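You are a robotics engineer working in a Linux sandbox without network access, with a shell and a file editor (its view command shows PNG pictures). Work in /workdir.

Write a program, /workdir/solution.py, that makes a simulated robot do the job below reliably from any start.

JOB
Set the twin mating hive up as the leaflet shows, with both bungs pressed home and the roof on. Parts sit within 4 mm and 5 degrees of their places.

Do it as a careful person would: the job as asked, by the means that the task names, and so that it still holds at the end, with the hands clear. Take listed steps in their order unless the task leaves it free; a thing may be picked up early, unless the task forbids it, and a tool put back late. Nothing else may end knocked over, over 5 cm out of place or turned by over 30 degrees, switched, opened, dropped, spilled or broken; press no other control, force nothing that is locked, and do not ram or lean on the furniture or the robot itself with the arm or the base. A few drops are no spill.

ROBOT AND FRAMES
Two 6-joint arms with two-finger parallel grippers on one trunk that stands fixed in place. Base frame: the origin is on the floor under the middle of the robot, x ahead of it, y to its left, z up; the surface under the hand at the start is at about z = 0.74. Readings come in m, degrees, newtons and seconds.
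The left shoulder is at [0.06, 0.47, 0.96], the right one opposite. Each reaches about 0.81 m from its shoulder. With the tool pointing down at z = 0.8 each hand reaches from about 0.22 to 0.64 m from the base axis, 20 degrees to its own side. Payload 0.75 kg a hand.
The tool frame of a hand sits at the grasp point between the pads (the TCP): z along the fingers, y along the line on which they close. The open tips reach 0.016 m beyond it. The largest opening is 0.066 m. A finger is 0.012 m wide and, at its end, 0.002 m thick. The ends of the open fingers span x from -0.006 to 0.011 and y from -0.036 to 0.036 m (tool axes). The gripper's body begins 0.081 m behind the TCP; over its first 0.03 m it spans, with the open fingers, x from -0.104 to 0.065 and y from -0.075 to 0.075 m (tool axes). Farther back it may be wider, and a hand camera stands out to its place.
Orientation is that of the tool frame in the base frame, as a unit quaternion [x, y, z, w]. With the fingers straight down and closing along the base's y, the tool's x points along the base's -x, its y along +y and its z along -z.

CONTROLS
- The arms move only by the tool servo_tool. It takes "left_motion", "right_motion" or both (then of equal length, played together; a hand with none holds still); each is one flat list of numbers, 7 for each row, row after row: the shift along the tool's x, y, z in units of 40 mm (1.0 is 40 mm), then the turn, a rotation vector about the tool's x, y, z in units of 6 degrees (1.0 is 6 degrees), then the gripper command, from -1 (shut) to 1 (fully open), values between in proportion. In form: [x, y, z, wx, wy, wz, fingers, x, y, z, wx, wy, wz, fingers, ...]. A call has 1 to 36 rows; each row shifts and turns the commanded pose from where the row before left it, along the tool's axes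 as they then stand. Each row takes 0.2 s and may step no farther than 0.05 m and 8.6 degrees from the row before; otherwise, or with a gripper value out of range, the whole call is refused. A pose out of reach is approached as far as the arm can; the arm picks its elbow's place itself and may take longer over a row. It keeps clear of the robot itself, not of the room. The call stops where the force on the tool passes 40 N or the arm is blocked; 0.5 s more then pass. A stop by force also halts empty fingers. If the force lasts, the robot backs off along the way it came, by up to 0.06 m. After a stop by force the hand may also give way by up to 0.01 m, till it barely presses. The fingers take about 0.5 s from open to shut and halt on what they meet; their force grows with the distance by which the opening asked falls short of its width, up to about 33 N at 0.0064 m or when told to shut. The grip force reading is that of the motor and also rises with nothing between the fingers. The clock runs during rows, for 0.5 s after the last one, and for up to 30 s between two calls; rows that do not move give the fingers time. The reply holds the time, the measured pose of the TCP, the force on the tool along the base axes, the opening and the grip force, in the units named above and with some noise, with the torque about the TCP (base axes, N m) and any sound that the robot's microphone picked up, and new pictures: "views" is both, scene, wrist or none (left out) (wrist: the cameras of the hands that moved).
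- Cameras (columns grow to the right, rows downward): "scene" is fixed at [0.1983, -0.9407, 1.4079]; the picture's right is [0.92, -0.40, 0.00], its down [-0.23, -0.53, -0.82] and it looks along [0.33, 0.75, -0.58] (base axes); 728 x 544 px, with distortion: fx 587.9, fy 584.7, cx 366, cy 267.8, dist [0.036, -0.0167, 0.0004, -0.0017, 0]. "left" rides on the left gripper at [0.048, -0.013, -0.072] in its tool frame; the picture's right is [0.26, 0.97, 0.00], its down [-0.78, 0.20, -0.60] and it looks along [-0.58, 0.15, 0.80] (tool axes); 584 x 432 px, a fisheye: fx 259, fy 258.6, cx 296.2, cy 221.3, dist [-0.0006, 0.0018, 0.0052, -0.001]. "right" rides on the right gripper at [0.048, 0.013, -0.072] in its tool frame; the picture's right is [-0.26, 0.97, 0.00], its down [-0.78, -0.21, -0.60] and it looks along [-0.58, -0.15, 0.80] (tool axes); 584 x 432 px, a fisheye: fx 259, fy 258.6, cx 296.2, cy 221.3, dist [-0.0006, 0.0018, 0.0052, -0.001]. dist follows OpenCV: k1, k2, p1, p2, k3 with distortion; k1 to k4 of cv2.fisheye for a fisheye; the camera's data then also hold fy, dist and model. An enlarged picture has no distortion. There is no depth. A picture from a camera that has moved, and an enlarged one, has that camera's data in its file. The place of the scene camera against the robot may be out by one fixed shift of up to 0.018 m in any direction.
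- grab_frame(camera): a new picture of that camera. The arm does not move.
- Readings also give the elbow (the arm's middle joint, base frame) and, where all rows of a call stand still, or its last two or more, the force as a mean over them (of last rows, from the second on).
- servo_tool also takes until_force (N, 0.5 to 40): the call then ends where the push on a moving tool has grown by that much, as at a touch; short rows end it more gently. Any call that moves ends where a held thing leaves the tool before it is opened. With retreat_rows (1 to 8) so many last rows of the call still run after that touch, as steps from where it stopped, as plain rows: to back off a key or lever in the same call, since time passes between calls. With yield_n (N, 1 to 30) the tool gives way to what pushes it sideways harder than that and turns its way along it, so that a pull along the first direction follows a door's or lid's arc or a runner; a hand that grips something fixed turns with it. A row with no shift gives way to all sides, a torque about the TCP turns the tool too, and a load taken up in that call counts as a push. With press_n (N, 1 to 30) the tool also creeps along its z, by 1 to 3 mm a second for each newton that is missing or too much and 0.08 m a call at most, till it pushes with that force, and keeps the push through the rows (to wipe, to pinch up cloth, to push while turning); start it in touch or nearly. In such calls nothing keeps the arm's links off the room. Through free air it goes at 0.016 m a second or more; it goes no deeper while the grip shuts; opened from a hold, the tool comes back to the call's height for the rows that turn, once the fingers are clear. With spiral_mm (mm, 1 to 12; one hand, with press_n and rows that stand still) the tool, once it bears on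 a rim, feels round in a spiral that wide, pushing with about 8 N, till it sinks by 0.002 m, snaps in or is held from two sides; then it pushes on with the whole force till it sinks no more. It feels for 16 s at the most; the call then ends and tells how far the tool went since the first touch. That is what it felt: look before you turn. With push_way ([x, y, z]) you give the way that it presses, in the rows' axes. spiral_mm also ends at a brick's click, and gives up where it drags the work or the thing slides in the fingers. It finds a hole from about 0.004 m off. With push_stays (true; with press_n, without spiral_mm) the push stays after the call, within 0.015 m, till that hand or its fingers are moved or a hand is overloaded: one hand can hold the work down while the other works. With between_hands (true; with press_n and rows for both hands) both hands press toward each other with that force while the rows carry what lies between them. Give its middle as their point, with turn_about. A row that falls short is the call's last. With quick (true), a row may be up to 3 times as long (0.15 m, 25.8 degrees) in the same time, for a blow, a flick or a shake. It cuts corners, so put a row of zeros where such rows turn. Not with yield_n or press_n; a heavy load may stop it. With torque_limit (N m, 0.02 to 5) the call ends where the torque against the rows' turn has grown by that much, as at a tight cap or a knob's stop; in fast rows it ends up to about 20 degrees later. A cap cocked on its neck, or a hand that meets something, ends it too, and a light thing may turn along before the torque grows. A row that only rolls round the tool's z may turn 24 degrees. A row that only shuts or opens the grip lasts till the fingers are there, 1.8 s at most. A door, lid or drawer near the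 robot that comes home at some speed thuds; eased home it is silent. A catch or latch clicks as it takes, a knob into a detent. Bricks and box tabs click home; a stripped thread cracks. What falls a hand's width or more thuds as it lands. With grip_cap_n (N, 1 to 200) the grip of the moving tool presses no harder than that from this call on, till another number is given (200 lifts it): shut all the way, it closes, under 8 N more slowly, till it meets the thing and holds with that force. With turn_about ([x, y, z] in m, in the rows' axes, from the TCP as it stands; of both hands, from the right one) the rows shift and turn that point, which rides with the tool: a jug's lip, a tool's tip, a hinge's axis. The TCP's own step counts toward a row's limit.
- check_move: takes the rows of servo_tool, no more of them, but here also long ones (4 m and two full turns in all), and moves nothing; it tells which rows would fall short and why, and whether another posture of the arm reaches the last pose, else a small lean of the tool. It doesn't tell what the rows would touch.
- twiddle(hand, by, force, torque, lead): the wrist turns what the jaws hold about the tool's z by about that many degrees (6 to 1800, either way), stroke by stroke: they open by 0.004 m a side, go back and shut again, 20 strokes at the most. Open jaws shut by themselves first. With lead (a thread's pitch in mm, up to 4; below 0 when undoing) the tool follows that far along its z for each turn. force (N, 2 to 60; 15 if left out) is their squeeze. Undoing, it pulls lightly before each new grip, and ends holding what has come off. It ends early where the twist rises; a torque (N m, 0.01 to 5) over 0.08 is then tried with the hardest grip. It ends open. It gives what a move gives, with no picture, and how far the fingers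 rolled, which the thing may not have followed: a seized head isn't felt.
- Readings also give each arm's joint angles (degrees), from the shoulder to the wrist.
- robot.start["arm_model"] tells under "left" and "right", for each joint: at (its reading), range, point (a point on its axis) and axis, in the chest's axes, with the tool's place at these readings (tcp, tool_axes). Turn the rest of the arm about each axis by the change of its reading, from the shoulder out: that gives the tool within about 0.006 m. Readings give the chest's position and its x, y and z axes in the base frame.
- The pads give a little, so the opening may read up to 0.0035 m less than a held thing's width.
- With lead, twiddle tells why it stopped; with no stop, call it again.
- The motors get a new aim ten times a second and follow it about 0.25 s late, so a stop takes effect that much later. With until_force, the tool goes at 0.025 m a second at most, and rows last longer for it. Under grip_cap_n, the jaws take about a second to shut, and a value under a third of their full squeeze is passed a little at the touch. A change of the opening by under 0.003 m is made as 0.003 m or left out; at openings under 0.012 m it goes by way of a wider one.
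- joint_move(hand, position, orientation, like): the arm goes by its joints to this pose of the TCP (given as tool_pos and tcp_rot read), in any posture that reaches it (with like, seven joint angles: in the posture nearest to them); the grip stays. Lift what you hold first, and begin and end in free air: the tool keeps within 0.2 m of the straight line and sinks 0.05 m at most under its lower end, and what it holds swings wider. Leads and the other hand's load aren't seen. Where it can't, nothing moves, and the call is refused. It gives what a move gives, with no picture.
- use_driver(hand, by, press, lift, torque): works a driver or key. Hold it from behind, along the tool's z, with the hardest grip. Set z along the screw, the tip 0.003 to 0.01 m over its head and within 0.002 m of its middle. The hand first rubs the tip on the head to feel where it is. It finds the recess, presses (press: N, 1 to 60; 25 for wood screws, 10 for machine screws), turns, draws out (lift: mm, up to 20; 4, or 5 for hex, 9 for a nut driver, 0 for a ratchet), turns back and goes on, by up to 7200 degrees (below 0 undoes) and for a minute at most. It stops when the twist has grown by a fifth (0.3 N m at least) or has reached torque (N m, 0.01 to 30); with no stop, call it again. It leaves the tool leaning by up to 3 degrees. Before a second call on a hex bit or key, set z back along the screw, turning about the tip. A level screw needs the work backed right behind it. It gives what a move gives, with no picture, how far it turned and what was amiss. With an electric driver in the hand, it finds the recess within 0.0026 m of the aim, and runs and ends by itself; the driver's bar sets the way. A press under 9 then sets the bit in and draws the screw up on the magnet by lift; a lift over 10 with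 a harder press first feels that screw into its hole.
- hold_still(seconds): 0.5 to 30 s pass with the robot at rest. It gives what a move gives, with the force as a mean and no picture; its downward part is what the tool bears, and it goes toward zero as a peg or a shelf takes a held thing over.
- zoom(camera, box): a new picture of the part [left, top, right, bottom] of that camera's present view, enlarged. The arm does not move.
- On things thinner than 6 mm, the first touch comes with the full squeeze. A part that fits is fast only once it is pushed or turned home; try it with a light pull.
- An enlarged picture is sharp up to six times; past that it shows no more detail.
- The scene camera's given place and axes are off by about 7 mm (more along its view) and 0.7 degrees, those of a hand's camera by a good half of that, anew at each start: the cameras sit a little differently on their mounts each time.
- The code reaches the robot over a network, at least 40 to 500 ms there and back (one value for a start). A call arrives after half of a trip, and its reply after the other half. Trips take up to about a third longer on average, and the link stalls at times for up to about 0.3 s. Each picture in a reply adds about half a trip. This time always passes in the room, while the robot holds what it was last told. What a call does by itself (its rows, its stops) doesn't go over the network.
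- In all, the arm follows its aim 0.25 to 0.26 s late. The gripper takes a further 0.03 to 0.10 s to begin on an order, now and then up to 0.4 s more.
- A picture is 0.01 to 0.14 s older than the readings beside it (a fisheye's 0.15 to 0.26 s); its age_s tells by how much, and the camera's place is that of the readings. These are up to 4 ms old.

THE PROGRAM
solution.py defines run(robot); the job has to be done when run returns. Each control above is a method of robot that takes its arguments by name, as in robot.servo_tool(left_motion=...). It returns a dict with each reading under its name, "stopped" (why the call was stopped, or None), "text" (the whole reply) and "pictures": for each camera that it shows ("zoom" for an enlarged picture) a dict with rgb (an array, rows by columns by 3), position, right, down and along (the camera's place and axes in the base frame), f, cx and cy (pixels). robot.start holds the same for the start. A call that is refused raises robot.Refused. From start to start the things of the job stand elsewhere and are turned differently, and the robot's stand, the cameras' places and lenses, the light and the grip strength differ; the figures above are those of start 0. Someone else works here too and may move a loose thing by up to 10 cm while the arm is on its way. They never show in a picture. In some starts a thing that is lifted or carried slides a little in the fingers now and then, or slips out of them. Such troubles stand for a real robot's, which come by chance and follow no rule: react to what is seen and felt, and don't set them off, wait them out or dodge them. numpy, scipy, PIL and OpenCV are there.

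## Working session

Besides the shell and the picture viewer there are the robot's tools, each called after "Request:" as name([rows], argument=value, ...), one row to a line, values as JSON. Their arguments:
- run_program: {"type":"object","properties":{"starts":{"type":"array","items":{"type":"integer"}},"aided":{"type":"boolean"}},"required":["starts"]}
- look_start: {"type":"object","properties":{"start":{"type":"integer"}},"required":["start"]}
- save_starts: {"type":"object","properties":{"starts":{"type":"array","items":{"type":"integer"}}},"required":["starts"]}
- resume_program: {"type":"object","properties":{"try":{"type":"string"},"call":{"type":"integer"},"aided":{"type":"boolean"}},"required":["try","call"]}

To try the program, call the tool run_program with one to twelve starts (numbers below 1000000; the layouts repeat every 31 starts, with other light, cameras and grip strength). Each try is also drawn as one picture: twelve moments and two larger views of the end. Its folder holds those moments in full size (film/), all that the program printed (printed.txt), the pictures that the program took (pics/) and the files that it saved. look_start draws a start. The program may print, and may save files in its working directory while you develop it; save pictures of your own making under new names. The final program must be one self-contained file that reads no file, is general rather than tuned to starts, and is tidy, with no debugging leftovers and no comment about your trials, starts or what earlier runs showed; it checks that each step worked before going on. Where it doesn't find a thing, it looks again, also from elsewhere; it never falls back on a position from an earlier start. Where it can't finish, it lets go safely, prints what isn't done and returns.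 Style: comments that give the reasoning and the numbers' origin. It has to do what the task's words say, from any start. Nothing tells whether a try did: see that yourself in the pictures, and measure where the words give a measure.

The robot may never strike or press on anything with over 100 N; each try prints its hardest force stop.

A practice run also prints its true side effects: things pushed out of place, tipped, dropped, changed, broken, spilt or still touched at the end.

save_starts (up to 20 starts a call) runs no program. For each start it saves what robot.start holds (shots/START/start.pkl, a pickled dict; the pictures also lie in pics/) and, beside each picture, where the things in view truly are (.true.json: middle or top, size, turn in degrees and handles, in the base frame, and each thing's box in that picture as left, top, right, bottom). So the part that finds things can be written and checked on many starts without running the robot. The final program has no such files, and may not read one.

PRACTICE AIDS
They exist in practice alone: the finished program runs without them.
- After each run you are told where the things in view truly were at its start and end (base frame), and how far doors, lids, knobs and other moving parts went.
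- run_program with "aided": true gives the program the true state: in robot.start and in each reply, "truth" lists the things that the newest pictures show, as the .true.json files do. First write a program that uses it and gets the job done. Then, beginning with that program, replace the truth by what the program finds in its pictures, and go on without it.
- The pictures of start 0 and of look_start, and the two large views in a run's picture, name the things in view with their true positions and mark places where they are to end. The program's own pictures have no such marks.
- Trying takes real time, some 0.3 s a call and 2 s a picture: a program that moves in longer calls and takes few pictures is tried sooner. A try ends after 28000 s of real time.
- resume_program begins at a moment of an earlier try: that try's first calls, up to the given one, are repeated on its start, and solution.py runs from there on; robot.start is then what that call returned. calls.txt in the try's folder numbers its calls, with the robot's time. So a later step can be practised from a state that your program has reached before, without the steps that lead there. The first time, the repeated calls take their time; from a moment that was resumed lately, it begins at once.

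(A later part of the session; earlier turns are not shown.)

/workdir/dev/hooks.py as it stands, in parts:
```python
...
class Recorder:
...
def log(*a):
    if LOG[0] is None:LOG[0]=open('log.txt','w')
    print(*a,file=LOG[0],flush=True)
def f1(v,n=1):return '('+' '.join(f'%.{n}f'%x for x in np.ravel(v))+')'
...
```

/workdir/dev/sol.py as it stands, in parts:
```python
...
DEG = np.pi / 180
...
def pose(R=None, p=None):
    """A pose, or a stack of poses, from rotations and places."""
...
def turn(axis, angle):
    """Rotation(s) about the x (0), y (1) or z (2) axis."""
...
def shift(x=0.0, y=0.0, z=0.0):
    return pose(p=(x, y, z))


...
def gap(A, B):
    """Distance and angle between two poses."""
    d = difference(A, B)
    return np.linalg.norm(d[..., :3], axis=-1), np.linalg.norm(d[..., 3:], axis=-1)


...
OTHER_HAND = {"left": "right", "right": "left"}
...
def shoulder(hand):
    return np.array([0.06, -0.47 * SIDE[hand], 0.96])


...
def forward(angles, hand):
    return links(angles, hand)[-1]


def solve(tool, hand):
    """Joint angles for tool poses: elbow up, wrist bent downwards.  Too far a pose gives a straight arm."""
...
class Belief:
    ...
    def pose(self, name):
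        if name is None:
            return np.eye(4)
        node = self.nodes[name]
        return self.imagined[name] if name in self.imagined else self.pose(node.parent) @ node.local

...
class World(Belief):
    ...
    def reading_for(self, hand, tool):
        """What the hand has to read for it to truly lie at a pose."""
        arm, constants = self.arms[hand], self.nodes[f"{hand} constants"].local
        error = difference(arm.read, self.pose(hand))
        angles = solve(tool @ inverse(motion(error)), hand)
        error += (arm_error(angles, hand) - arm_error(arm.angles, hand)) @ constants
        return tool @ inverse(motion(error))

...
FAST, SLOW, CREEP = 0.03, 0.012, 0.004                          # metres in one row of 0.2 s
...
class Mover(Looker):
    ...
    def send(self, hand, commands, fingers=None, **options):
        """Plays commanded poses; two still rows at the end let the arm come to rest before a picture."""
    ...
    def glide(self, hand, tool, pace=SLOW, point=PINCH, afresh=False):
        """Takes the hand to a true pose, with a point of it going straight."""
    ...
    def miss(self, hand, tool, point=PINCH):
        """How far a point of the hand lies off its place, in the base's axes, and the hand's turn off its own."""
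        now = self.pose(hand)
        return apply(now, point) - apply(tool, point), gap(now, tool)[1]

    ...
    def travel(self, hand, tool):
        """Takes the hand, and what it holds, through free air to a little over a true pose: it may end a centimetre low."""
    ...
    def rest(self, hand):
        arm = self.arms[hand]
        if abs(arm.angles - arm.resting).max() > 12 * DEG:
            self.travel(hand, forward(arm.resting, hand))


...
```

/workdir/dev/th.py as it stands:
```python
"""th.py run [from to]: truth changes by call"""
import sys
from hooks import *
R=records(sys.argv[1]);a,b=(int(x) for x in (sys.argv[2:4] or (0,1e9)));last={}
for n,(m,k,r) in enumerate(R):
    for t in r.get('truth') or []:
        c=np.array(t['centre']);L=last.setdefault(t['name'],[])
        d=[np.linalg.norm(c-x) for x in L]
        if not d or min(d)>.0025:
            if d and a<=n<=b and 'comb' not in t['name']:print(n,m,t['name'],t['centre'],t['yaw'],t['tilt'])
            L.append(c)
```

View /workdir/v/a.png

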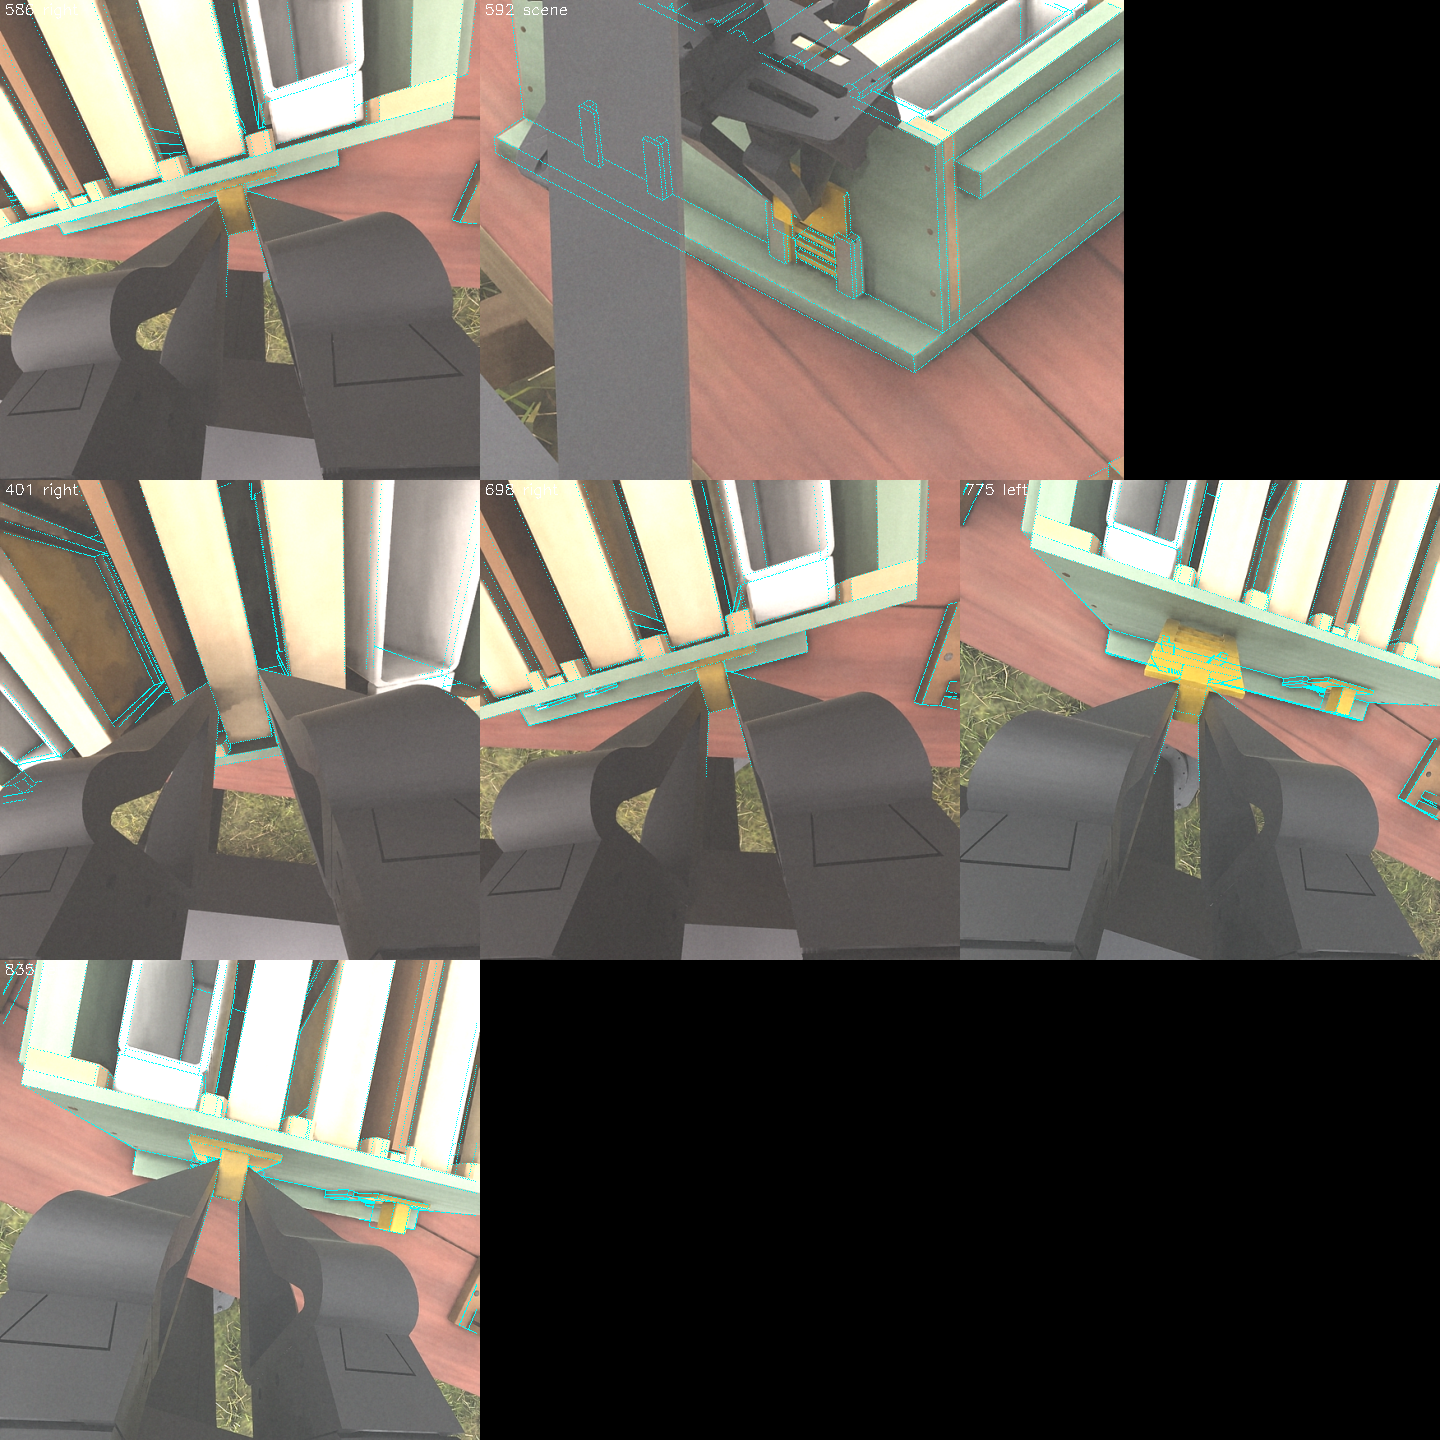

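```bash
cd /workdir; export OMP_NUM_THREADS=1; dev/lg 022_start11 "press(\|CHECKP\|stops so far" | awk '/#415 /,/#500 /' | cut -c1-130 | head -24;  python dev/th.py 022_start11 415 530 | grep -v frame | head; grep "find #4[34]\|enter slide\|slide 2 True\|slide 2 None" runs/022_start11/log.txt | sed -n '6,22p' | cut -c1-170; dev/lg 022_start8 "press(\|CHECKP\|stops so far\|travel" | awk '/#539 /,/#597 /' | cut -c1-130; python dev/th.py 022_start8 539 860 | grep -v "frame\|feeder\|slide\|divider" | head -20;  S=480 python dev/ov.py 022_start11 420 427 448 452 497 511
```

```text
REACH #415 right slide 2 pinch(0 -14 47) w12 tilt9 err(0 5 6) yaw-2 tilt4/3
  travel #417 right miss(3.7 3.0 15.9) 1.4 q(38 -10 140 2 41 -134) F(3 3 -1) w37.8
 GRIP #425 slide 2 q(39 3 144 -10 24 -123) F(-0 0 0) w10.9
SET right slide 2 (60 -72 10) t=0
  travel #428 right miss(9.3 7.9 28.9) 3.1 q(60 50 44 -2 90 -24) F(3 3 17) w11.2
  watch #429 slide 2 off(-9.4 31.2 96.4)(46.4 2.6 -2.0) sd(0.3 0.5 0.8)(0.6 0.4 0.6)
  NOTE #430 stopped in row 13 (right hand): the held thing left the tool; the commanded pose is now the measured one
  STOP #430 stopped in row 13 (right hand): the held thing left the tool; the commanded pose is now the measured one
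TROUBLE #430 the right arm stopped: stopped in row 13 (right hand): the held thing left the tool; the commanded pose is now the me
 LOSE #431 slide 2 err(-0 17 -22) yaw-2 tilt25/89
SEEK ['slide 2']
  travel #435 right miss(-5.2 1.3 6.6) 1.2 q(-48 -21 110 6 62 2) F(3 -3 2) w9.9
  travel #438 left miss(-3.8 3.1 -1.0) 1.8 q(-94 39 73 36 110 -0) F(0 5 -0) w40.9
  travel #441 left miss(-0.3 2.0 4.4) 0.8 q(-62 44 47 14 75 125) F(-2 3 1) w40.9
REACH #445 left slide 2 pinch(0 -16 46) w18 tilt20 err(-31 15 -71) yaw67 tilt87/90
  travel #448 left miss(0.1 -2.2 11.3) 1.0 q(-60 31 91 -13 45 -140) F(-1 0 2) w43.7
TROUBLE #456 the left hand missed the slide 2
REACH #461 left slide 2 pinch(0 -16 46) w18 tilt28 err(-9 22 -71) yaw66 tilt87/90
  travel #464 left miss(-2.6 -2.5 11.8) 0.9 q(-59 29 97 -25 37 51) F(1 1 2) w32.9
TROUBLE #469 the left hand missed the slide 2
  travel #476 left miss(4.3 -2.3 -1.1) 1.4 q(124 14 92 3 64 1) F(-1 2 0) w9.9
REACH #476 right slide 2 pinch(0 -16 46) w18 tilt13 err(-9 22 -71) yaw66 tilt87/90
  NOTE #479 heard: thud
  travel #479 right miss(-0.8 -4.6 1.5) 1.2 q(65 50 54 -0 90 -23) F(-3 -5 1) w38.1
426 servo_tool queen guard slide [0.287, -0.305, 0.812] -90.0 2
428 servo_tool queen guard slide [0.345, -0.017, 0.86] -180.0 50
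429 zoom queen guard slide [0.342, -0.02, 0.856] -180.0 58
430 servo_tool twin mating hive [0.394, -0.084, 0.797] -180.0 0
430 servo_tool queen guard slide [0.335, -0.036, 0.846] -180.0 89
430 servo_tool mini feeder [0.298, -0.094, 0.809] -90.0 0
433 servo_tool divider [0.394, -0.094, 0.802] 91.0 0
433 servo_tool queen guard slide [0.333, -0.038, 0.846] -179.0 90
452 servo_tool mini feeder [0.298, -0.097, 0.809] -89.0 0
453 servo_tool twin mating hive [0.393, -0.087, 0.797] -179.0 0
   track #37 scene slide 2 True s0.50/-0.19 n54 s0.52/0.18 n52 s0.77/1.18 n44 d (-0.6 4.7 12.2) (7.9 -7.4 16.3)
   track #57 scene slide 2 True s0.74/1.16 n43 s0.73/1.24 n45 d (-5.2 -3.8 2.9) (-2.0 0.8 0.7)
   track #80 scene slide 2 True s0.69/0.85 n45 s0.66/0.86 n47 d (0.5 1.5 -0.5) (0.7 0.4 0.1)
   track #114 scene slide 2 True s0.67/0.80 n45 s0.67/0.84 n45 d (-0.1 0.3 0.3) (0.4 0.1 -0.0)
   track #115 scene slide 2 True s0.71/1.02 n45 s0.70/0.98 n43 d (-3.2 -0.9 1.3) (0.1 1.7 1.0)
   track #148 scene slide 2 True s0.68/0.77 n47 s0.66/0.68 n47 d (-0.5 0.4 -0.2) (0.3 0.8 0.5)
   track #187 scene slide 2 True s0.67/0.70 n46 s0.69/0.80 n48 d (-0.9 -0.3 0.5) (0.1 0.4 0.1)
   track #226 scene slide 2 True s0.69/0.83 n45 s0.71/0.91 n49 d (-0.4 -0.2 0.4) (0.1 0.1 -0.1)
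   track #258 scene slide 2 True s0.62/0.55 n47 s0.65/0.62 n49 d (-0.5 -0.3 0.4) (0.0 0.1 -0.0)
   track #289 scene slide 2 True s0.69/0.72 n52 s0.70/0.73 n54 d (-0.1 0.1 0.0) (0.1 0.2 0.1)
   track #334 scene slide 2 True s0.69/0.69 n49 s0.70/0.57 n53 d (-0.0 0.3 -0.3) (0.0 0.4 0.2)
   track #369 scene slide 2 True s0.63/0.62 n51 s0.63/0.64 n52 d (-0.1 -0.1 0.0) (-0.0 -0.0 -0.1)
   track #415 scene slide 2 True s0.69/0.81 n52 s0.71/0.81 n52 d (-0.4 -0.1 0.1) (0.0 0.3 0.2)
   track #418 right slide 2 True s0.60/0.70 n186 s0.68/0.78 n159 d (7.3 4.2 -4.6) (1.4 -1.9 0.8)
   track #420 right slide 2 True s0.62/0.47 n230 s0.80/1.42 n212 d (0.3 1.6 -0.8) (1.6 -0.6 0.8)
   track #427 right slide 2 True s0.66/0.61 n320 s0.66/0.61 n320 d (0.7 0.2 0.7) (-0.4 -0.8 0.2)
   track #429 right slide 2 True s0.04/-1.99 n317 s0.15/-1.49 n320 s0.42/-0.54 n450 d (0.5 40.6 27.7) (48.0 -0.0 -2.1)
REACH #539 right bung 1 pinch(-0 0 13) w35 tilt45 err(-0 3 0) tilt0/0
 GRIP #548 bung 1 q(27 63 54 -46 28 62) F(-4 -3 2) w33.1
SET right bung 1 (0 0 4) t=0
  watch #554 bung 1 off(3.2 -2.9 44.7)(-3.8 0.7 0.0) sd(0.6 0.4 0.4)(0.4 0.3 1.7)
  watch #558 bung 1 off(1.1 0.2 12.2)(-0.7 -0.2 0.0) sd(0.3 0.3 0.2)(0.2 0.2 1.1)
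      #560 moved(0.6 1.2 -1.6) F(-0 0 6) off(-1.9 0.9 4.5)(0.9 0.1 0.0) sd(0.5 0.
      #561 moved(-0.5 -0.3 -1.9) F(-1 1 3) off(-1.4 0.3 2.6)(0.6 0.2 0.0) sd(0.5 0.
  watch #563 bung 1 off(0.2 0.1 2.2)(0.7 0.2 0.0) sd(0.4 0.3 0.2)(0.2 0.2 1.1)
 LETGO #563 q(50 51 55 -4 26 2) F(-1 1 3) w33.1
 TOUCH right bung 1 tilt43(0.0 -0.0 19.0)
      #573 moved(13.6 12.8 -5.7) F(3 3 25)
 TOUCH right bung 1 tilt43(0.0 -0.0 19.0)
  NOTE #584 stopped in row 14 (right hand): the force on the tool passed its limit at 40 N (the readings are from after the stop);
  STOP #584 stopped in row 14 (right hand): the force on the tool passed its limit at 40 N (the readings are from after the stop);
TROUBLE #584 the right arm stopped: stopped in row 14 (right hand): the force on the tool passed its limit at 40 N (the readings a
REACH #591 left bung 1 pinch(0 0 14) w35 tilt19 err(-21 -22 -2) tilt24/0
 LOSE #596 bung 1 err(-21 -21 -2) tilt24/0
TROUBLE #596 the bung 1 is not where it was
SEEK ['bung 1']
REACH #638 left bung 1 pinch(0 0 14) w35 tilt32 err(-111 527 -84) tilt141/0
 LOSE #641 bung 1 err(-111 527 -84) tilt141/0
TROUBLE #641 the bung 1 is not where it was
SEEK ['bung 1']
TROUBLE #675 the bung 1 is nowhere to be seen
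SEEK ['bung 1']
TROUBLE #713 the bung 1 is nowhere to be seen
SEEK ['bung 1']
REACH #729 left bung 1 pinch(0 -0 14) w35 tilt39 err(-174 296 -108) tilt61/0
TROUBLE #737 the left hand missed the bung 1
REACH #742 left bung 1 pinch(0 -0 13) w35 tilt39 err(-174 292 -106) tilt61/0
 LOSE #746 bung 1 err(-174 292 -106) tilt61/0
TROUBLE #746 the bung 1 is not where it was
SEEK ['bung 1']
DRAWOUT bung 1
 TOUCH left bung 1 tilt32(0.3 -7.2 19.4)
      #788 moved(-0.4 -0.3 -10.1) F(-2 0 2)
      #789 moved(-55.2 35.7 -12.3) F(2 -0 2)
 LOSE #791 bung 1 err(-171 317 -76) tilt101/0
SEEK ['bung 1']
TROUBLE #824 the bung 1 is nowhere to be seen
SEEK ['bung 1']
TROUBLE #860 the bung 1 is nowhere to be seen
END real 3237 cpu 307 MEM 417.352
549 servo_tool cork bung [0.711, -0.23, 0.767] -8.0 1
553 servo_tool cork bung [0.528, 0.06, 0.908] 44.0 2
555 servo_tool cork bung [0.531, 0.061, 0.877] 43.0 1
559 servo_tool cork bung [0.532, 0.063, 0.87] 43.0 2
560 servo_tool cork bung [0.532, 0.065, 0.868] 43.0 3
563 zoom inner cover [0.531, 0.065, 0.862] 79.0 0
573 servo_tool cork bung [0.529, 0.062, 0.865] 44.0 3
574 servo_tool twin mating hive [0.506, 0.0, 0.797] -100.0 0
574 servo_tool inner cover [0.526, 0.058, 0.862] 80.0 0
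574 servo_tool inner cover [0.505, -0.063, 0.862] 80.0 0
574 servo_tool cork bung [0.505, -0.063, 0.865] 84.0 0
574 servo_tool cork bung [0.525, 0.058, 0.866] 44.0 0
578 servo_tool twin mating hive [0.492, -0.016, 0.797] -99.0 0
578 servo_tool inner cover [0.51, 0.043, 0.862] 81.0 0
578 servo_tool inner cover [0.493, -0.078, 0.862] 81.0 0
578 servo_tool cork bung [0.493, -0.078, 0.865] 85.0 0
578 servo_tool cork bung [0.51, 0.043, 0.866] 46.0 0
```

View /workdir/v/a.png

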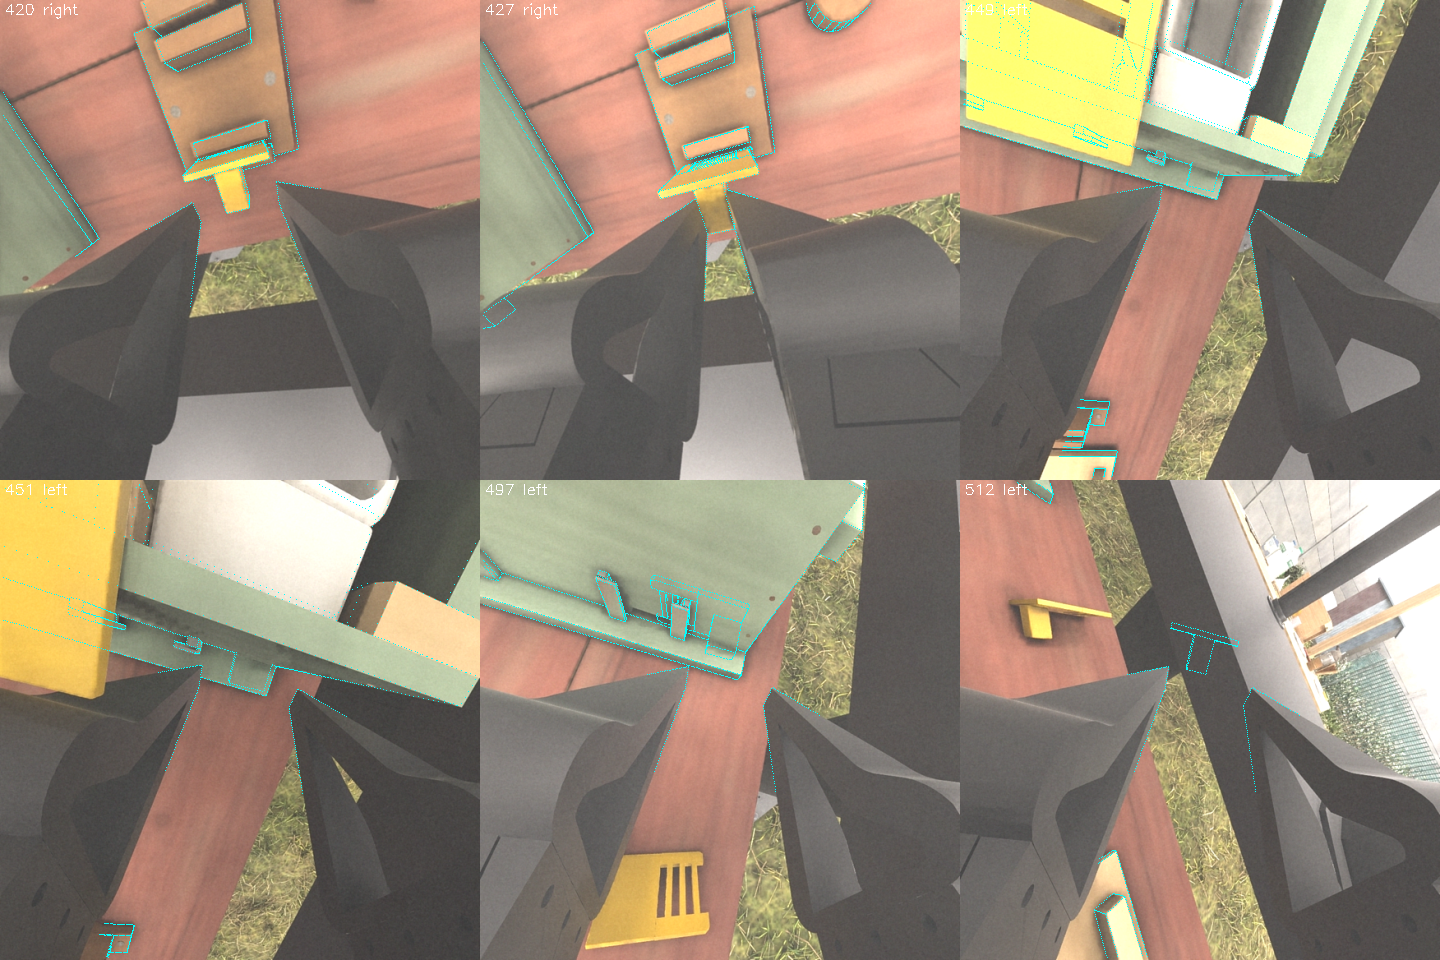

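```bash
cd /workdir; export OMP_NUM_THREADS=1; f(){ dev/lg $1 "press(\|CHECKP\|stops so far\|travel" | grep -B$3 "TROUBLE #$2 " | cut -c1-100; python dev/th.py $1 $(($2-8)) $(($2+1)) | tail -3;echo; }; f 022_start11 364 4; f 022_start12 245 4; f 022_start12 384 4; f 022_start13 69 4; f 022_start13 512 4; f 022_start13 625 7; grep "REACH #574\|REACH #718\|REACH #731\|GRIP #73" runs/022_start13/log.txt;  S=480 python dev/ov.py 022_start13 64 508 622; cp v/a.png v/b.png; S=480 python dev/ov.py 022_start12 239 240 378; python -c "
import cv2,numpy as np
a,b=cv2.imread('v/a.png'),cv2.imread('v/b.png');W=max(a.shape[1],b.shape[1]);cv2.imwrite('v/a.png',np.vstack([np.pad(x,((0,0),(0,W-x.shape[1]),(0,0))) for x in (b,a)]))"
```

```text
      #357 moved(0.4 -1.0 -9.3) F(1 2 6) off(-1.7 1.6 2.5)(0.5 0.6 0.0) sd(0.6 0.
  watch #359 frame 4 off(-1.5 1.5 2.1)(0.5 0.5 0.1) sd(0.2 0.2 0.2)(0.1 0.2 0.1)
 LETGO #359 q(-50 52 54 -29 51 -120) F(1 2 6) w20.8
  (before check off(-1.5 1.5 2.1)(0.5 0.5 0.1) sd(1.5 1.
TROUBLE #364 the frame 4 does not sit right
360 servo_tool mini frame [0.419, -0.093, 0.804] -91.0 0
360 servo_tool mini feeder [0.491, -0.094, 0.809] -91.0 0
361 servo_tool mini frame [0.454, -0.091, 0.804] -91.0 0

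      #238 moved(1.0 0.3 -10.4) F(-1 -0 7) off(-0.9 1.5 -0.9)(0.5 0.2 0.4) sd(0.6 0
  watch #240 frame 3 off(-0.5 1.8 -0.4)(0.6 0.2 0.3) sd(0.3 0.2 0.2)(0.1 0.1 0.1)
 LETGO #240 q(52 34 91 -60 39 98) F(-1 -0 7) w20.7
  (before check off(-0.5 1.8 -0.4)(0.6 0.2 0.3) sd(1.5 1
TROUBLE #245 the frame 3 does not sit right
237 servo_tool mini frame [0.507, -0.106, 0.814] 179.0 0
238 servo_tool mini frame [0.508, -0.106, 0.804] 179.0 0
241 servo_tool mini feeder [0.507, -0.145, 0.809] 178.0 0

      #377 moved(-1.8 -0.1 -9.7) F(-1 1 2) off(-0.7 -0.9 -1.3)(-0.0 -0.1 0.4) sd(0.
  watch #379 frame 1 off(-0.5 -0.2 0.2)(-0.0 0.2 0.3) sd(0.3 0.2 0.3)(0.1 0.2 0.1)
 LETGO #379 q(47 46 57 -6 72 -129) F(-1 1 2) w20.7
  (before check off(-0.5 -0.2 0.2)(-0.0 0.2 0.3) sd(1.5 
TROUBLE #384 the frame 1 does not sit right
376 servo_tool mini frame [0.513, -0.076, 0.816] 179.0 2

      #62 moved(-0.1 3.2 0.1) F(-3 3 5) off(6.9 2.6 45.9)(1.4 -1.4 0.0) sd(1.1 1
  watch #64 divider off(1.9 43.2 88.2)(43.2 -1.1 2.1) sd(0.3 0.3 0.5)(0.1 0.2 0.1)
 LETGO #64 q(-55 50 50 33 61 111) F(-3 3 5) w4.9
  (before check off(1.9 43.2 88.2)(43.2 -1.1 2.1) sd(1.5
TROUBLE #69 the divider does not sit right
61 servo_tool twin mating hive [0.531, -0.002, 0.797] -91.0 0
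61 servo_tool divider [0.549, -0.005, 0.874] -177.0 43
65 servo_tool divider [0.549, 0.001, 0.873] -172.0 46

      #505 moved(-2.5 -3.4 -5.7) F(0 -4 6) off(7.8 4.8 4.5)(1.4 -1.7 -0.6) sd(0.7 0
  watch #507 frame 2 off(4.6 8.3 7.2)(6.0 -1.8 -1.3) sd(0.3 0.4 0.3)(0.3 0.2 0.1)
 LETGO #507 q(-56 51 54 26 60 113) F(0 -4 6) w20.7
  (before check off(4.6 8.3 7.2)(6.0 -1.8 -1.3) sd(1.5 1
TROUBLE #512 the frame 2 does not sit right
505 servo_tool mini frame [0.5, 0.071, 0.804] 0.0 0
505 servo_tool mini feeder [0.501, 0.108, 0.809] 0.0 0
505 servo_tool mini feeder [0.499, -0.084, 0.809] 180.0 0

      #614 moved(1.4 -0.3 -6.1) F(-3 3 6) off(2.1 2.1 8.8)(0.2 -0.6 -0.1) sd(0.5 0
      #615 moved(0.2 0.3 -0.8) F(-2 0 8) off(1.5 2.5 8.2)(0.4 -0.4 -0.2) sd(0.5 0
      #616 moved(-0.2 -0.7 -0.2) F(2 -5 6) off(2.3 2.1 7.8)(0.2 -0.5 -0.0) sd(0.6 0
  watch #621 frame 1 off(0.4 0.3 23.3)(0.1 -0.3 0.0) sd(0.2 0.2 0.2)(0.1 0.1 0.1)
      #623 moved(1.4 -0.7 -3.7) F(-1 0 3) off(2.4 2.3 10.9)(0.5 -0.6 0.0) sd(0.5 0
      #624 moved(-0.1 0.2 -3.3) F(-3 3 8) off(1.4 2.2 7.6)(0.5 -0.0 -0.0) sd(0.5 0
      #625 moved(-0.1 -1.1 0.2) F(3 -6 5) off(2.7 1.9 7.8)(0.4 -0.2 0.1) sd(0.6 0.
TROUBLE #625 the frame 1 does not go in
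617 servo_tool mini frame [0.493, -0.009, 0.819] -1.0 1
623 servo_tool mini frame [0.497, -0.014, 0.816] -1.0 1
624 servo_tool mini frame [0.496, -0.013, 0.812] -1.0 1

REACH #574 left frame 1 pinch(38 0 87) w22 tilt30 err(17 26 -14) yaw-1 tilt0/0
REACH #718 right slide 1 pinch(0 -1 14) w40 tilt38 err(4 10 0) yaw0 tilt67/64
REACH #731 left slide 1 pinch(0 -14 47) w12 tilt86 err(2 8 1) yaw1 tilt49/49
```

View /workdir/v/a.png

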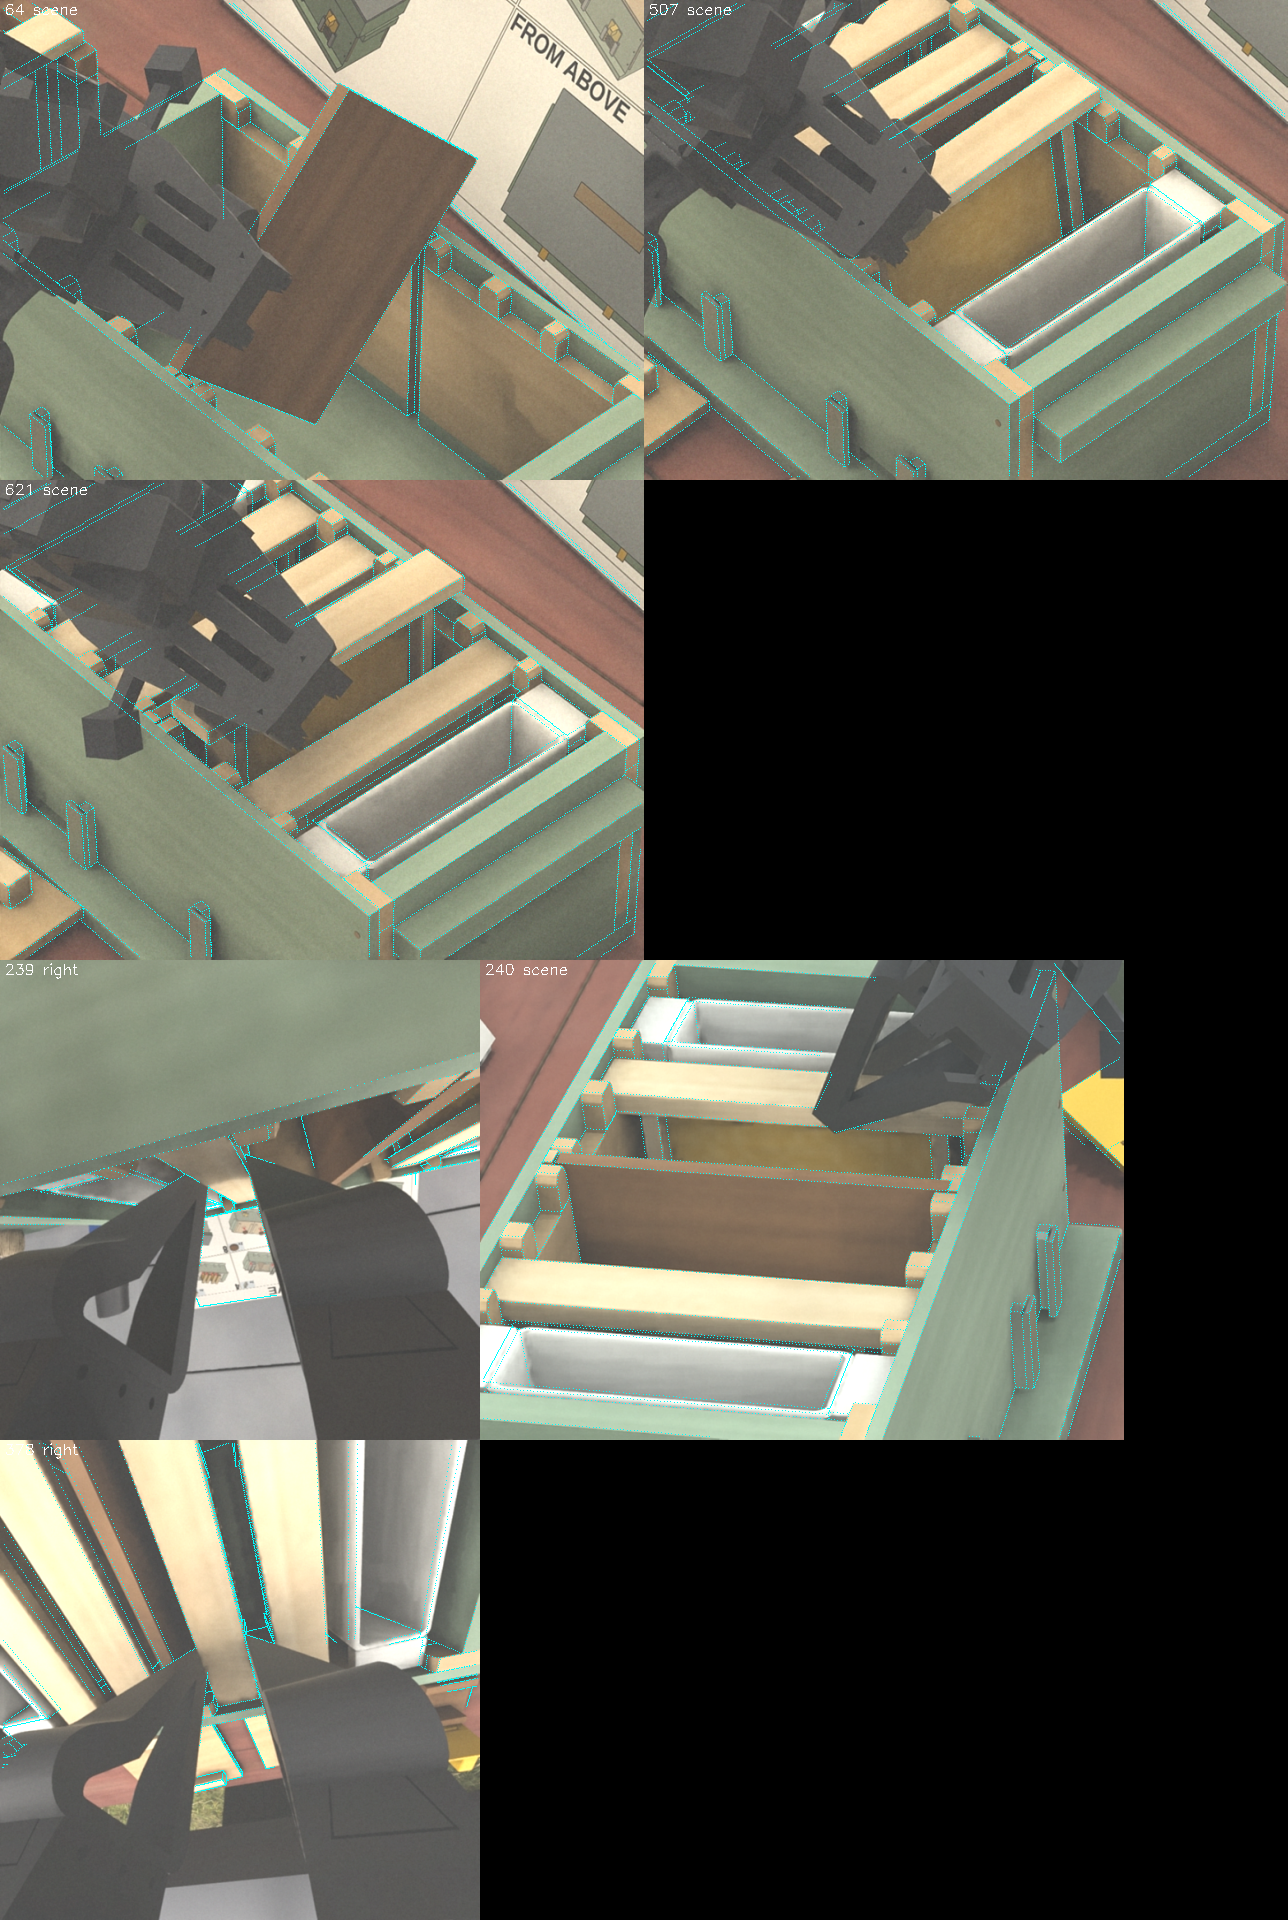

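```bash
cd /workdir; cat > solution.py <<'E'
import os;os.environ['OMP_NUM_THREADS']='1'
import sys;sys.path.insert(0,'/workdir/dev')
from sol import *
from hooks import *
import pickle,time
B=np.radians([0.15,0.75,0.3,0.15,0.15,0.15])
def dglide(w,h,tool,amps,hold):
    arm=w.arms[h];goal=solve(w.reading_for(h,tool),h);d=goal-arm.angles
    c0=solve(arm.command,h)-arm.slack;arm.slack=np.zeros(6)
    n=2+int(gap(arm.read,forward(goal,h))[0]/.004)
    seq=[c0+d*(i+1)/n for i in range(n)]+[c0+d+a*B for a in amps for _ in range(hold)]+[c0+d]
    w.send(h,forward(np.array(seq),h))
def run(robot):
    w=Mover(Recorder(robot));rng=np.random.default_rng(1);out=[]
    for h,p,tilt in(('left',(.46,.06,.92),20),('right',(.45,-.2,.9),5)):
        s=shoulder(h);yaw=np.arctan2(p[1]-s[1],p[0]-s[0])
        T=pose(turn(2,yaw)@turn(1,np.pi-tilt*DEG)@turn(2,np.pi+.6),p)
        w.rest(OTHER_HAND[h]);w.travel(h,T)
        for mode,(amps,hold) in enumerate((((),0),((1.4,-1.25,1.1,-.95,.8,-.6),1),((1.3,-1.1,.9,-.7),2),((2,-1.7,1.4,-1.2,1,-.8),1))):
            go=(lambda t:dglide(w,h,t,amps,hold)) if hold else (lambda t:w.glide(h,t,CREEP))
            go(T)
            for i in range(7):
                A=shift(*rng.normal(size=2)*.003,0)@T
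                for k,G in enumerate((A,A,shift(z=-.012)@A)):
                    go(G);m=turn(2,-yaw)@w.miss(h,G)[0]*1000;out.append((h,mode,k,*m))
            for k in range(3):log(h,mode,k,'rms radial/tang/vert',f1(np.sqrt(np.mean([np.square(o[3:]) for o in out if o[:3]==(h,mode,k)],0)),2),'mean',f1(np.mean([o[3:] for o in out if o[:3]==(h,mode,k)],0),2))
E
```

```text
(no output)
```

Request:
run_program(starts=[13,2], aided=true)

```text
start 13: the program ran to its end; ended at 574 s after 182 calls; force stops 0; side effects: none; picture: runs/024_start13/film.png
truly, at the start (base frame, m): twin mating hive middle [0.516, 0.002, 0.797], turned -89.0 degrees; divider middle [0.355, 0.352, 0.8], turned 0.0 degrees; mini frame middle [0.53, 0.357, 0.799], turned 0.0 degrees; mini frame middle [0.53, 0.309, 0.799], turned 0.0 degrees; mini frame middle [0.53, 0.261, 0.799], turned 0.0 degrees; mini frame middle [0.53, 0.213, 0.799], turned 0.0 degrees; mini feeder middle [0.335, 0.255, 0.78], turned -117.0 degrees; queen guard slide middle [0.271, -0.253, 0.752], turned -151.0 degrees; inner cover middle [0.339, 0.099, 0.752], turned 4.0 degrees; mini feeder middle [0.574, 0.434, 0.78], turned 30.0 degrees; queen guard slide middle [0.435, -0.2, 0.744], turned 82.0 degrees; inner cover middle [0.341, -0.083, 0.752], turned -12.0 degrees; mating hive roof middle [0.529, -0.409, 0.775], turned 40.0 degrees; cork bung middle [0.647, -0.21, 0.749], turned -137.0 degrees; cork bung middle [0.582, -0.197, 0.749], turned -154.0 degrees
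truly, at the end (base frame, m): twin mating hive middle [0.516, 0.002, 0.797], turned -89.0 degrees; divider middle [0.355, 0.352, 0.8], turned 0.0 degrees; mini frame middle [0.53, 0.357, 0.799], turned 0.0 degrees; mini frame middle [0.53, 0.309, 0.799], turned 0.0 degrees; mini frame middle [0.53, 0.261, 0.799], turned 0.0 degrees; mini frame middle [0.53, 0.213, 0.799], turned 0.0 degrees; mini feeder middle [0.335, 0.255, 0.78], turned -117.0 degrees; queen guard slide middle [0.271, -0.253, 0.752], turned -151.0 degrees; inner cover middle [0.339, 0.099, 0.752], turned 4.0 degrees; mini feeder middle [0.574, 0.434, 0.78], turned 30.0 degrees; queen guard slide middle [0.435, -0.2, 0.744], turned 82.0 degrees; inner cover middle [0.341, -0.083, 0.752], turned -12.0 degrees; mating hive roof middle [0.529, -0.409, 0.775], turned 40.0 degrees; cork bung middle [0.647, -0.21, 0.749], turned -137.0 degrees; cork bung middle [0.582, -0.197, 0.749], turned -154.0 degrees; comb section middle [0.319, 1.022, 0.794], turned -89.0 degrees

start 2: the program ran to its end; ended at 605 s after 183 calls; force stops 0; side effects: none; picture: runs/024_start2/film.png
truly, at the start (base frame, m): twin mating hive middle [0.574, -0.093, 0.797], turned -95.0 degrees; divider middle [0.405, 0.252, 0.8], turned 0.0 degrees; mini frame middle [0.58, 0.257, 0.799], turned 0.0 degrees; mini frame middle [0.58, 0.209, 0.799], turned 0.0 degrees; mini frame middle [0.58, 0.161, 0.799], turned 0.0 degrees; mini frame middle [0.58, 0.113, 0.799], turned 0.0 degrees; mini feeder middle [0.576, 0.356, 0.78], turned 37.0 degrees; queen guard slide middle [0.521, -0.337, 0.744], turned 55.0 degrees; inner cover middle [0.38, 0.01, 0.752], turned -19.0 degrees; mini feeder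 middle [0.393, 0.156, 0.78], turned 13.0 degrees; queen guard slide middle [0.657, -0.372, 0.744], turned -180.0 degrees; inner cover middle [0.399, -0.174, 0.752], turned 1.0 degrees; mating hive roof middle [0.565, -0.525, 0.775], turned -171.0 degrees; cork bung middle [0.368, -0.393, 0.749], turned 82.0 degrees; cork bung middle [0.599, -0.284, 0.749], turned 83.0 degrees; comb section middle [0.369, 0.922, 0.794], turned -89.0 degrees
truly, at the end (base frame, m): twin mating hive middle [0.574, -0.093, 0.797], turned -95.0 degrees; divider middle [0.405, 0.252, 0.8], turned 0.0 degrees; mini frame middle [0.58, 0.257, 0.799], turned 0.0 degrees; mini frame middle [0.58, 0.209, 0.799], turned 0.0 degrees; mini frame middle [0.58, 0.161, 0.799], turned 0.0 degrees; mini frame middle [0.58, 0.113, 0.799], turned 0.0 degrees; mini feeder middle [0.576, 0.356, 0.78], turned 37.0 degrees; queen guard slide middle [0.521, -0.337, 0.744], turned 55.0 degrees; inner cover middle [0.38, 0.01, 0.752], turned -19.0 degrees; mini feeder middle [0.393, 0.156, 0.78], turned 13.0 degrees; queen guard slide middle [0.657, -0.372, 0.744], turned -180.0 degrees; inner cover middle [0.399, -0.174, 0.752], turned 1.0 degrees; mating hive roof middle [0.565, -0.525, 0.775], turned -171.0 degrees; cork bung middle [0.368, -0.393, 0.749], turned 82.0 degrees; cork bung middle [0.599, -0.284, 0.749], turned 83.0 degrees; comb section middle [0.369, 0.922, 0.794], turned -89.0 degrees
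```

```bash
cd /workdir; paste <(grep rms runs/024_start13/log.txt | sed 's/rms radial.tang.vert//') <(grep rms runs/024_start2/log.txt | sed 's/.*vert//'); grep -v rms runs/024_start*/log.txt | head
```

```text
left 0 0  (1.04 0.69 4.50) mean (-0.75 -0.25 -4.14)	 (1.59 0.99 4.63) mean (-1.20 0.32 -4.16)
left 0 1  (0.62 0.56 1.30) mean (-0.43 -0.12 -0.25)	 (1.26 0.50 1.89) mean (-0.60 -0.23 0.10)
left 0 2  (1.08 0.87 4.54) mean (0.97 0.14 4.31)	 (2.14 0.65 4.95) mean (2.01 -0.21 4.70)
left 1 0  (1.33 0.69 4.78) mean (0.04 0.01 -2.72)	 (1.69 1.12 5.66) mean (-1.06 0.24 -4.37)
left 1 1  (1.30 0.85 2.38) mean (-0.37 0.28 -0.73)	 (1.18 0.74 2.35) mean (0.08 -0.26 -0.24)
left 1 2  (1.15 0.88 4.44) mean (0.36 -0.18 3.34)	 (1.33 0.67 6.36) mean (1.07 0.11 4.72)
left 2 0  (1.16 1.58 2.37) mean (-0.74 -0.45 -2.10)	 (1.09 1.01 2.21) mean (-0.31 0.10 -0.81)
left 2 1  (1.69 2.28 2.73) mean (-0.35 0.77 0.22)	 (0.76 1.65 1.84) mean (0.18 -0.46 0.72)
left 2 2  (1.64 1.34 2.88) mean (1.03 -0.49 1.50)	 (0.74 1.58 1.78) mean (0.22 0.31 0.74)
left 3 0  (1.36 1.81 3.83) mean (0.75 0.98 -0.03)	 (1.51 1.54 4.46) mean (-1.18 0.75 -2.39)
left 3 1  (1.91 1.28 3.38) mean (-0.94 -0.05 -0.97)	 (1.11 1.43 1.60) mean (0.57 -0.24 0.78)
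left 3 2  (1.07 1.63 2.58) mean (0.24 -1.04 1.72)	 (0.95 1.03 2.51) mean (0.78 -0.37 2.19)
right 0 0  (0.71 1.07 2.05) mean (-0.31 0.41 -1.75)	 (1.42 0.69 2.63) mean (-1.14 0.40 -2.42)
right 0 1  (1.03 0.72 0.89) mean (-0.76 0.07 -0.19)	 (1.08 0.72 1.12) mean (-0.33 -0.45 0.14)
right 0 2  (1.21 1.08 2.27) mean (1.14 -0.44 2.12)	 (1.66 0.83 2.53) mean (1.59 0.05 2.14)
right 1 0  (1.98 0.86 3.48) mean (-0.86 -0.04 -2.35)	 (1.13 0.91 3.83) mean (-0.88 0.28 -2.16)
right 1 1  (0.97 1.01 1.39) mean (0.71 0.09 -0.53)	 (1.00 0.99 1.31) mean (0.39 -0.14 -0.72)
right 1 2  (1.30 0.68 3.65) mean (0.44 0.09 3.22)	 (1.08 0.42 3.71) mean (0.52 -0.23 3.46)
right 2 0  (1.74 1.43 1.62) mean (0.69 0.14 0.14)	 (0.94 0.78 1.00) mean (0.38 0.01 -0.18)
right 2 1  (1.34 1.78 1.93) mean (-0.81 -0.13 0.46)	 (0.72 0.86 0.94) mean (0.34 -0.28 -0.11)
right 2 2  (1.00 0.96 1.82) mean (0.03 0.03 -0.21)	 (0.70 0.77 0.84) mean (-0.52 0.45 0.40)
right 3 0  (1.37 0.96 2.36) mean (-0.74 0.08 -1.32)	 (0.88 1.14 2.17) mean (0.42 0.22 -1.60)
right 3 1  (1.02 0.71 1.56) mean (-0.10 0.15 0.34)	 (0.85 1.20 1.47) mean (-0.09 -0.44 -0.51)
right 3 2  (1.19 0.68 1.80) mean (0.83 -0.09 1.70)	 (0.55 0.51 2.52) mean (-0.06 0.21 2.39)
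```

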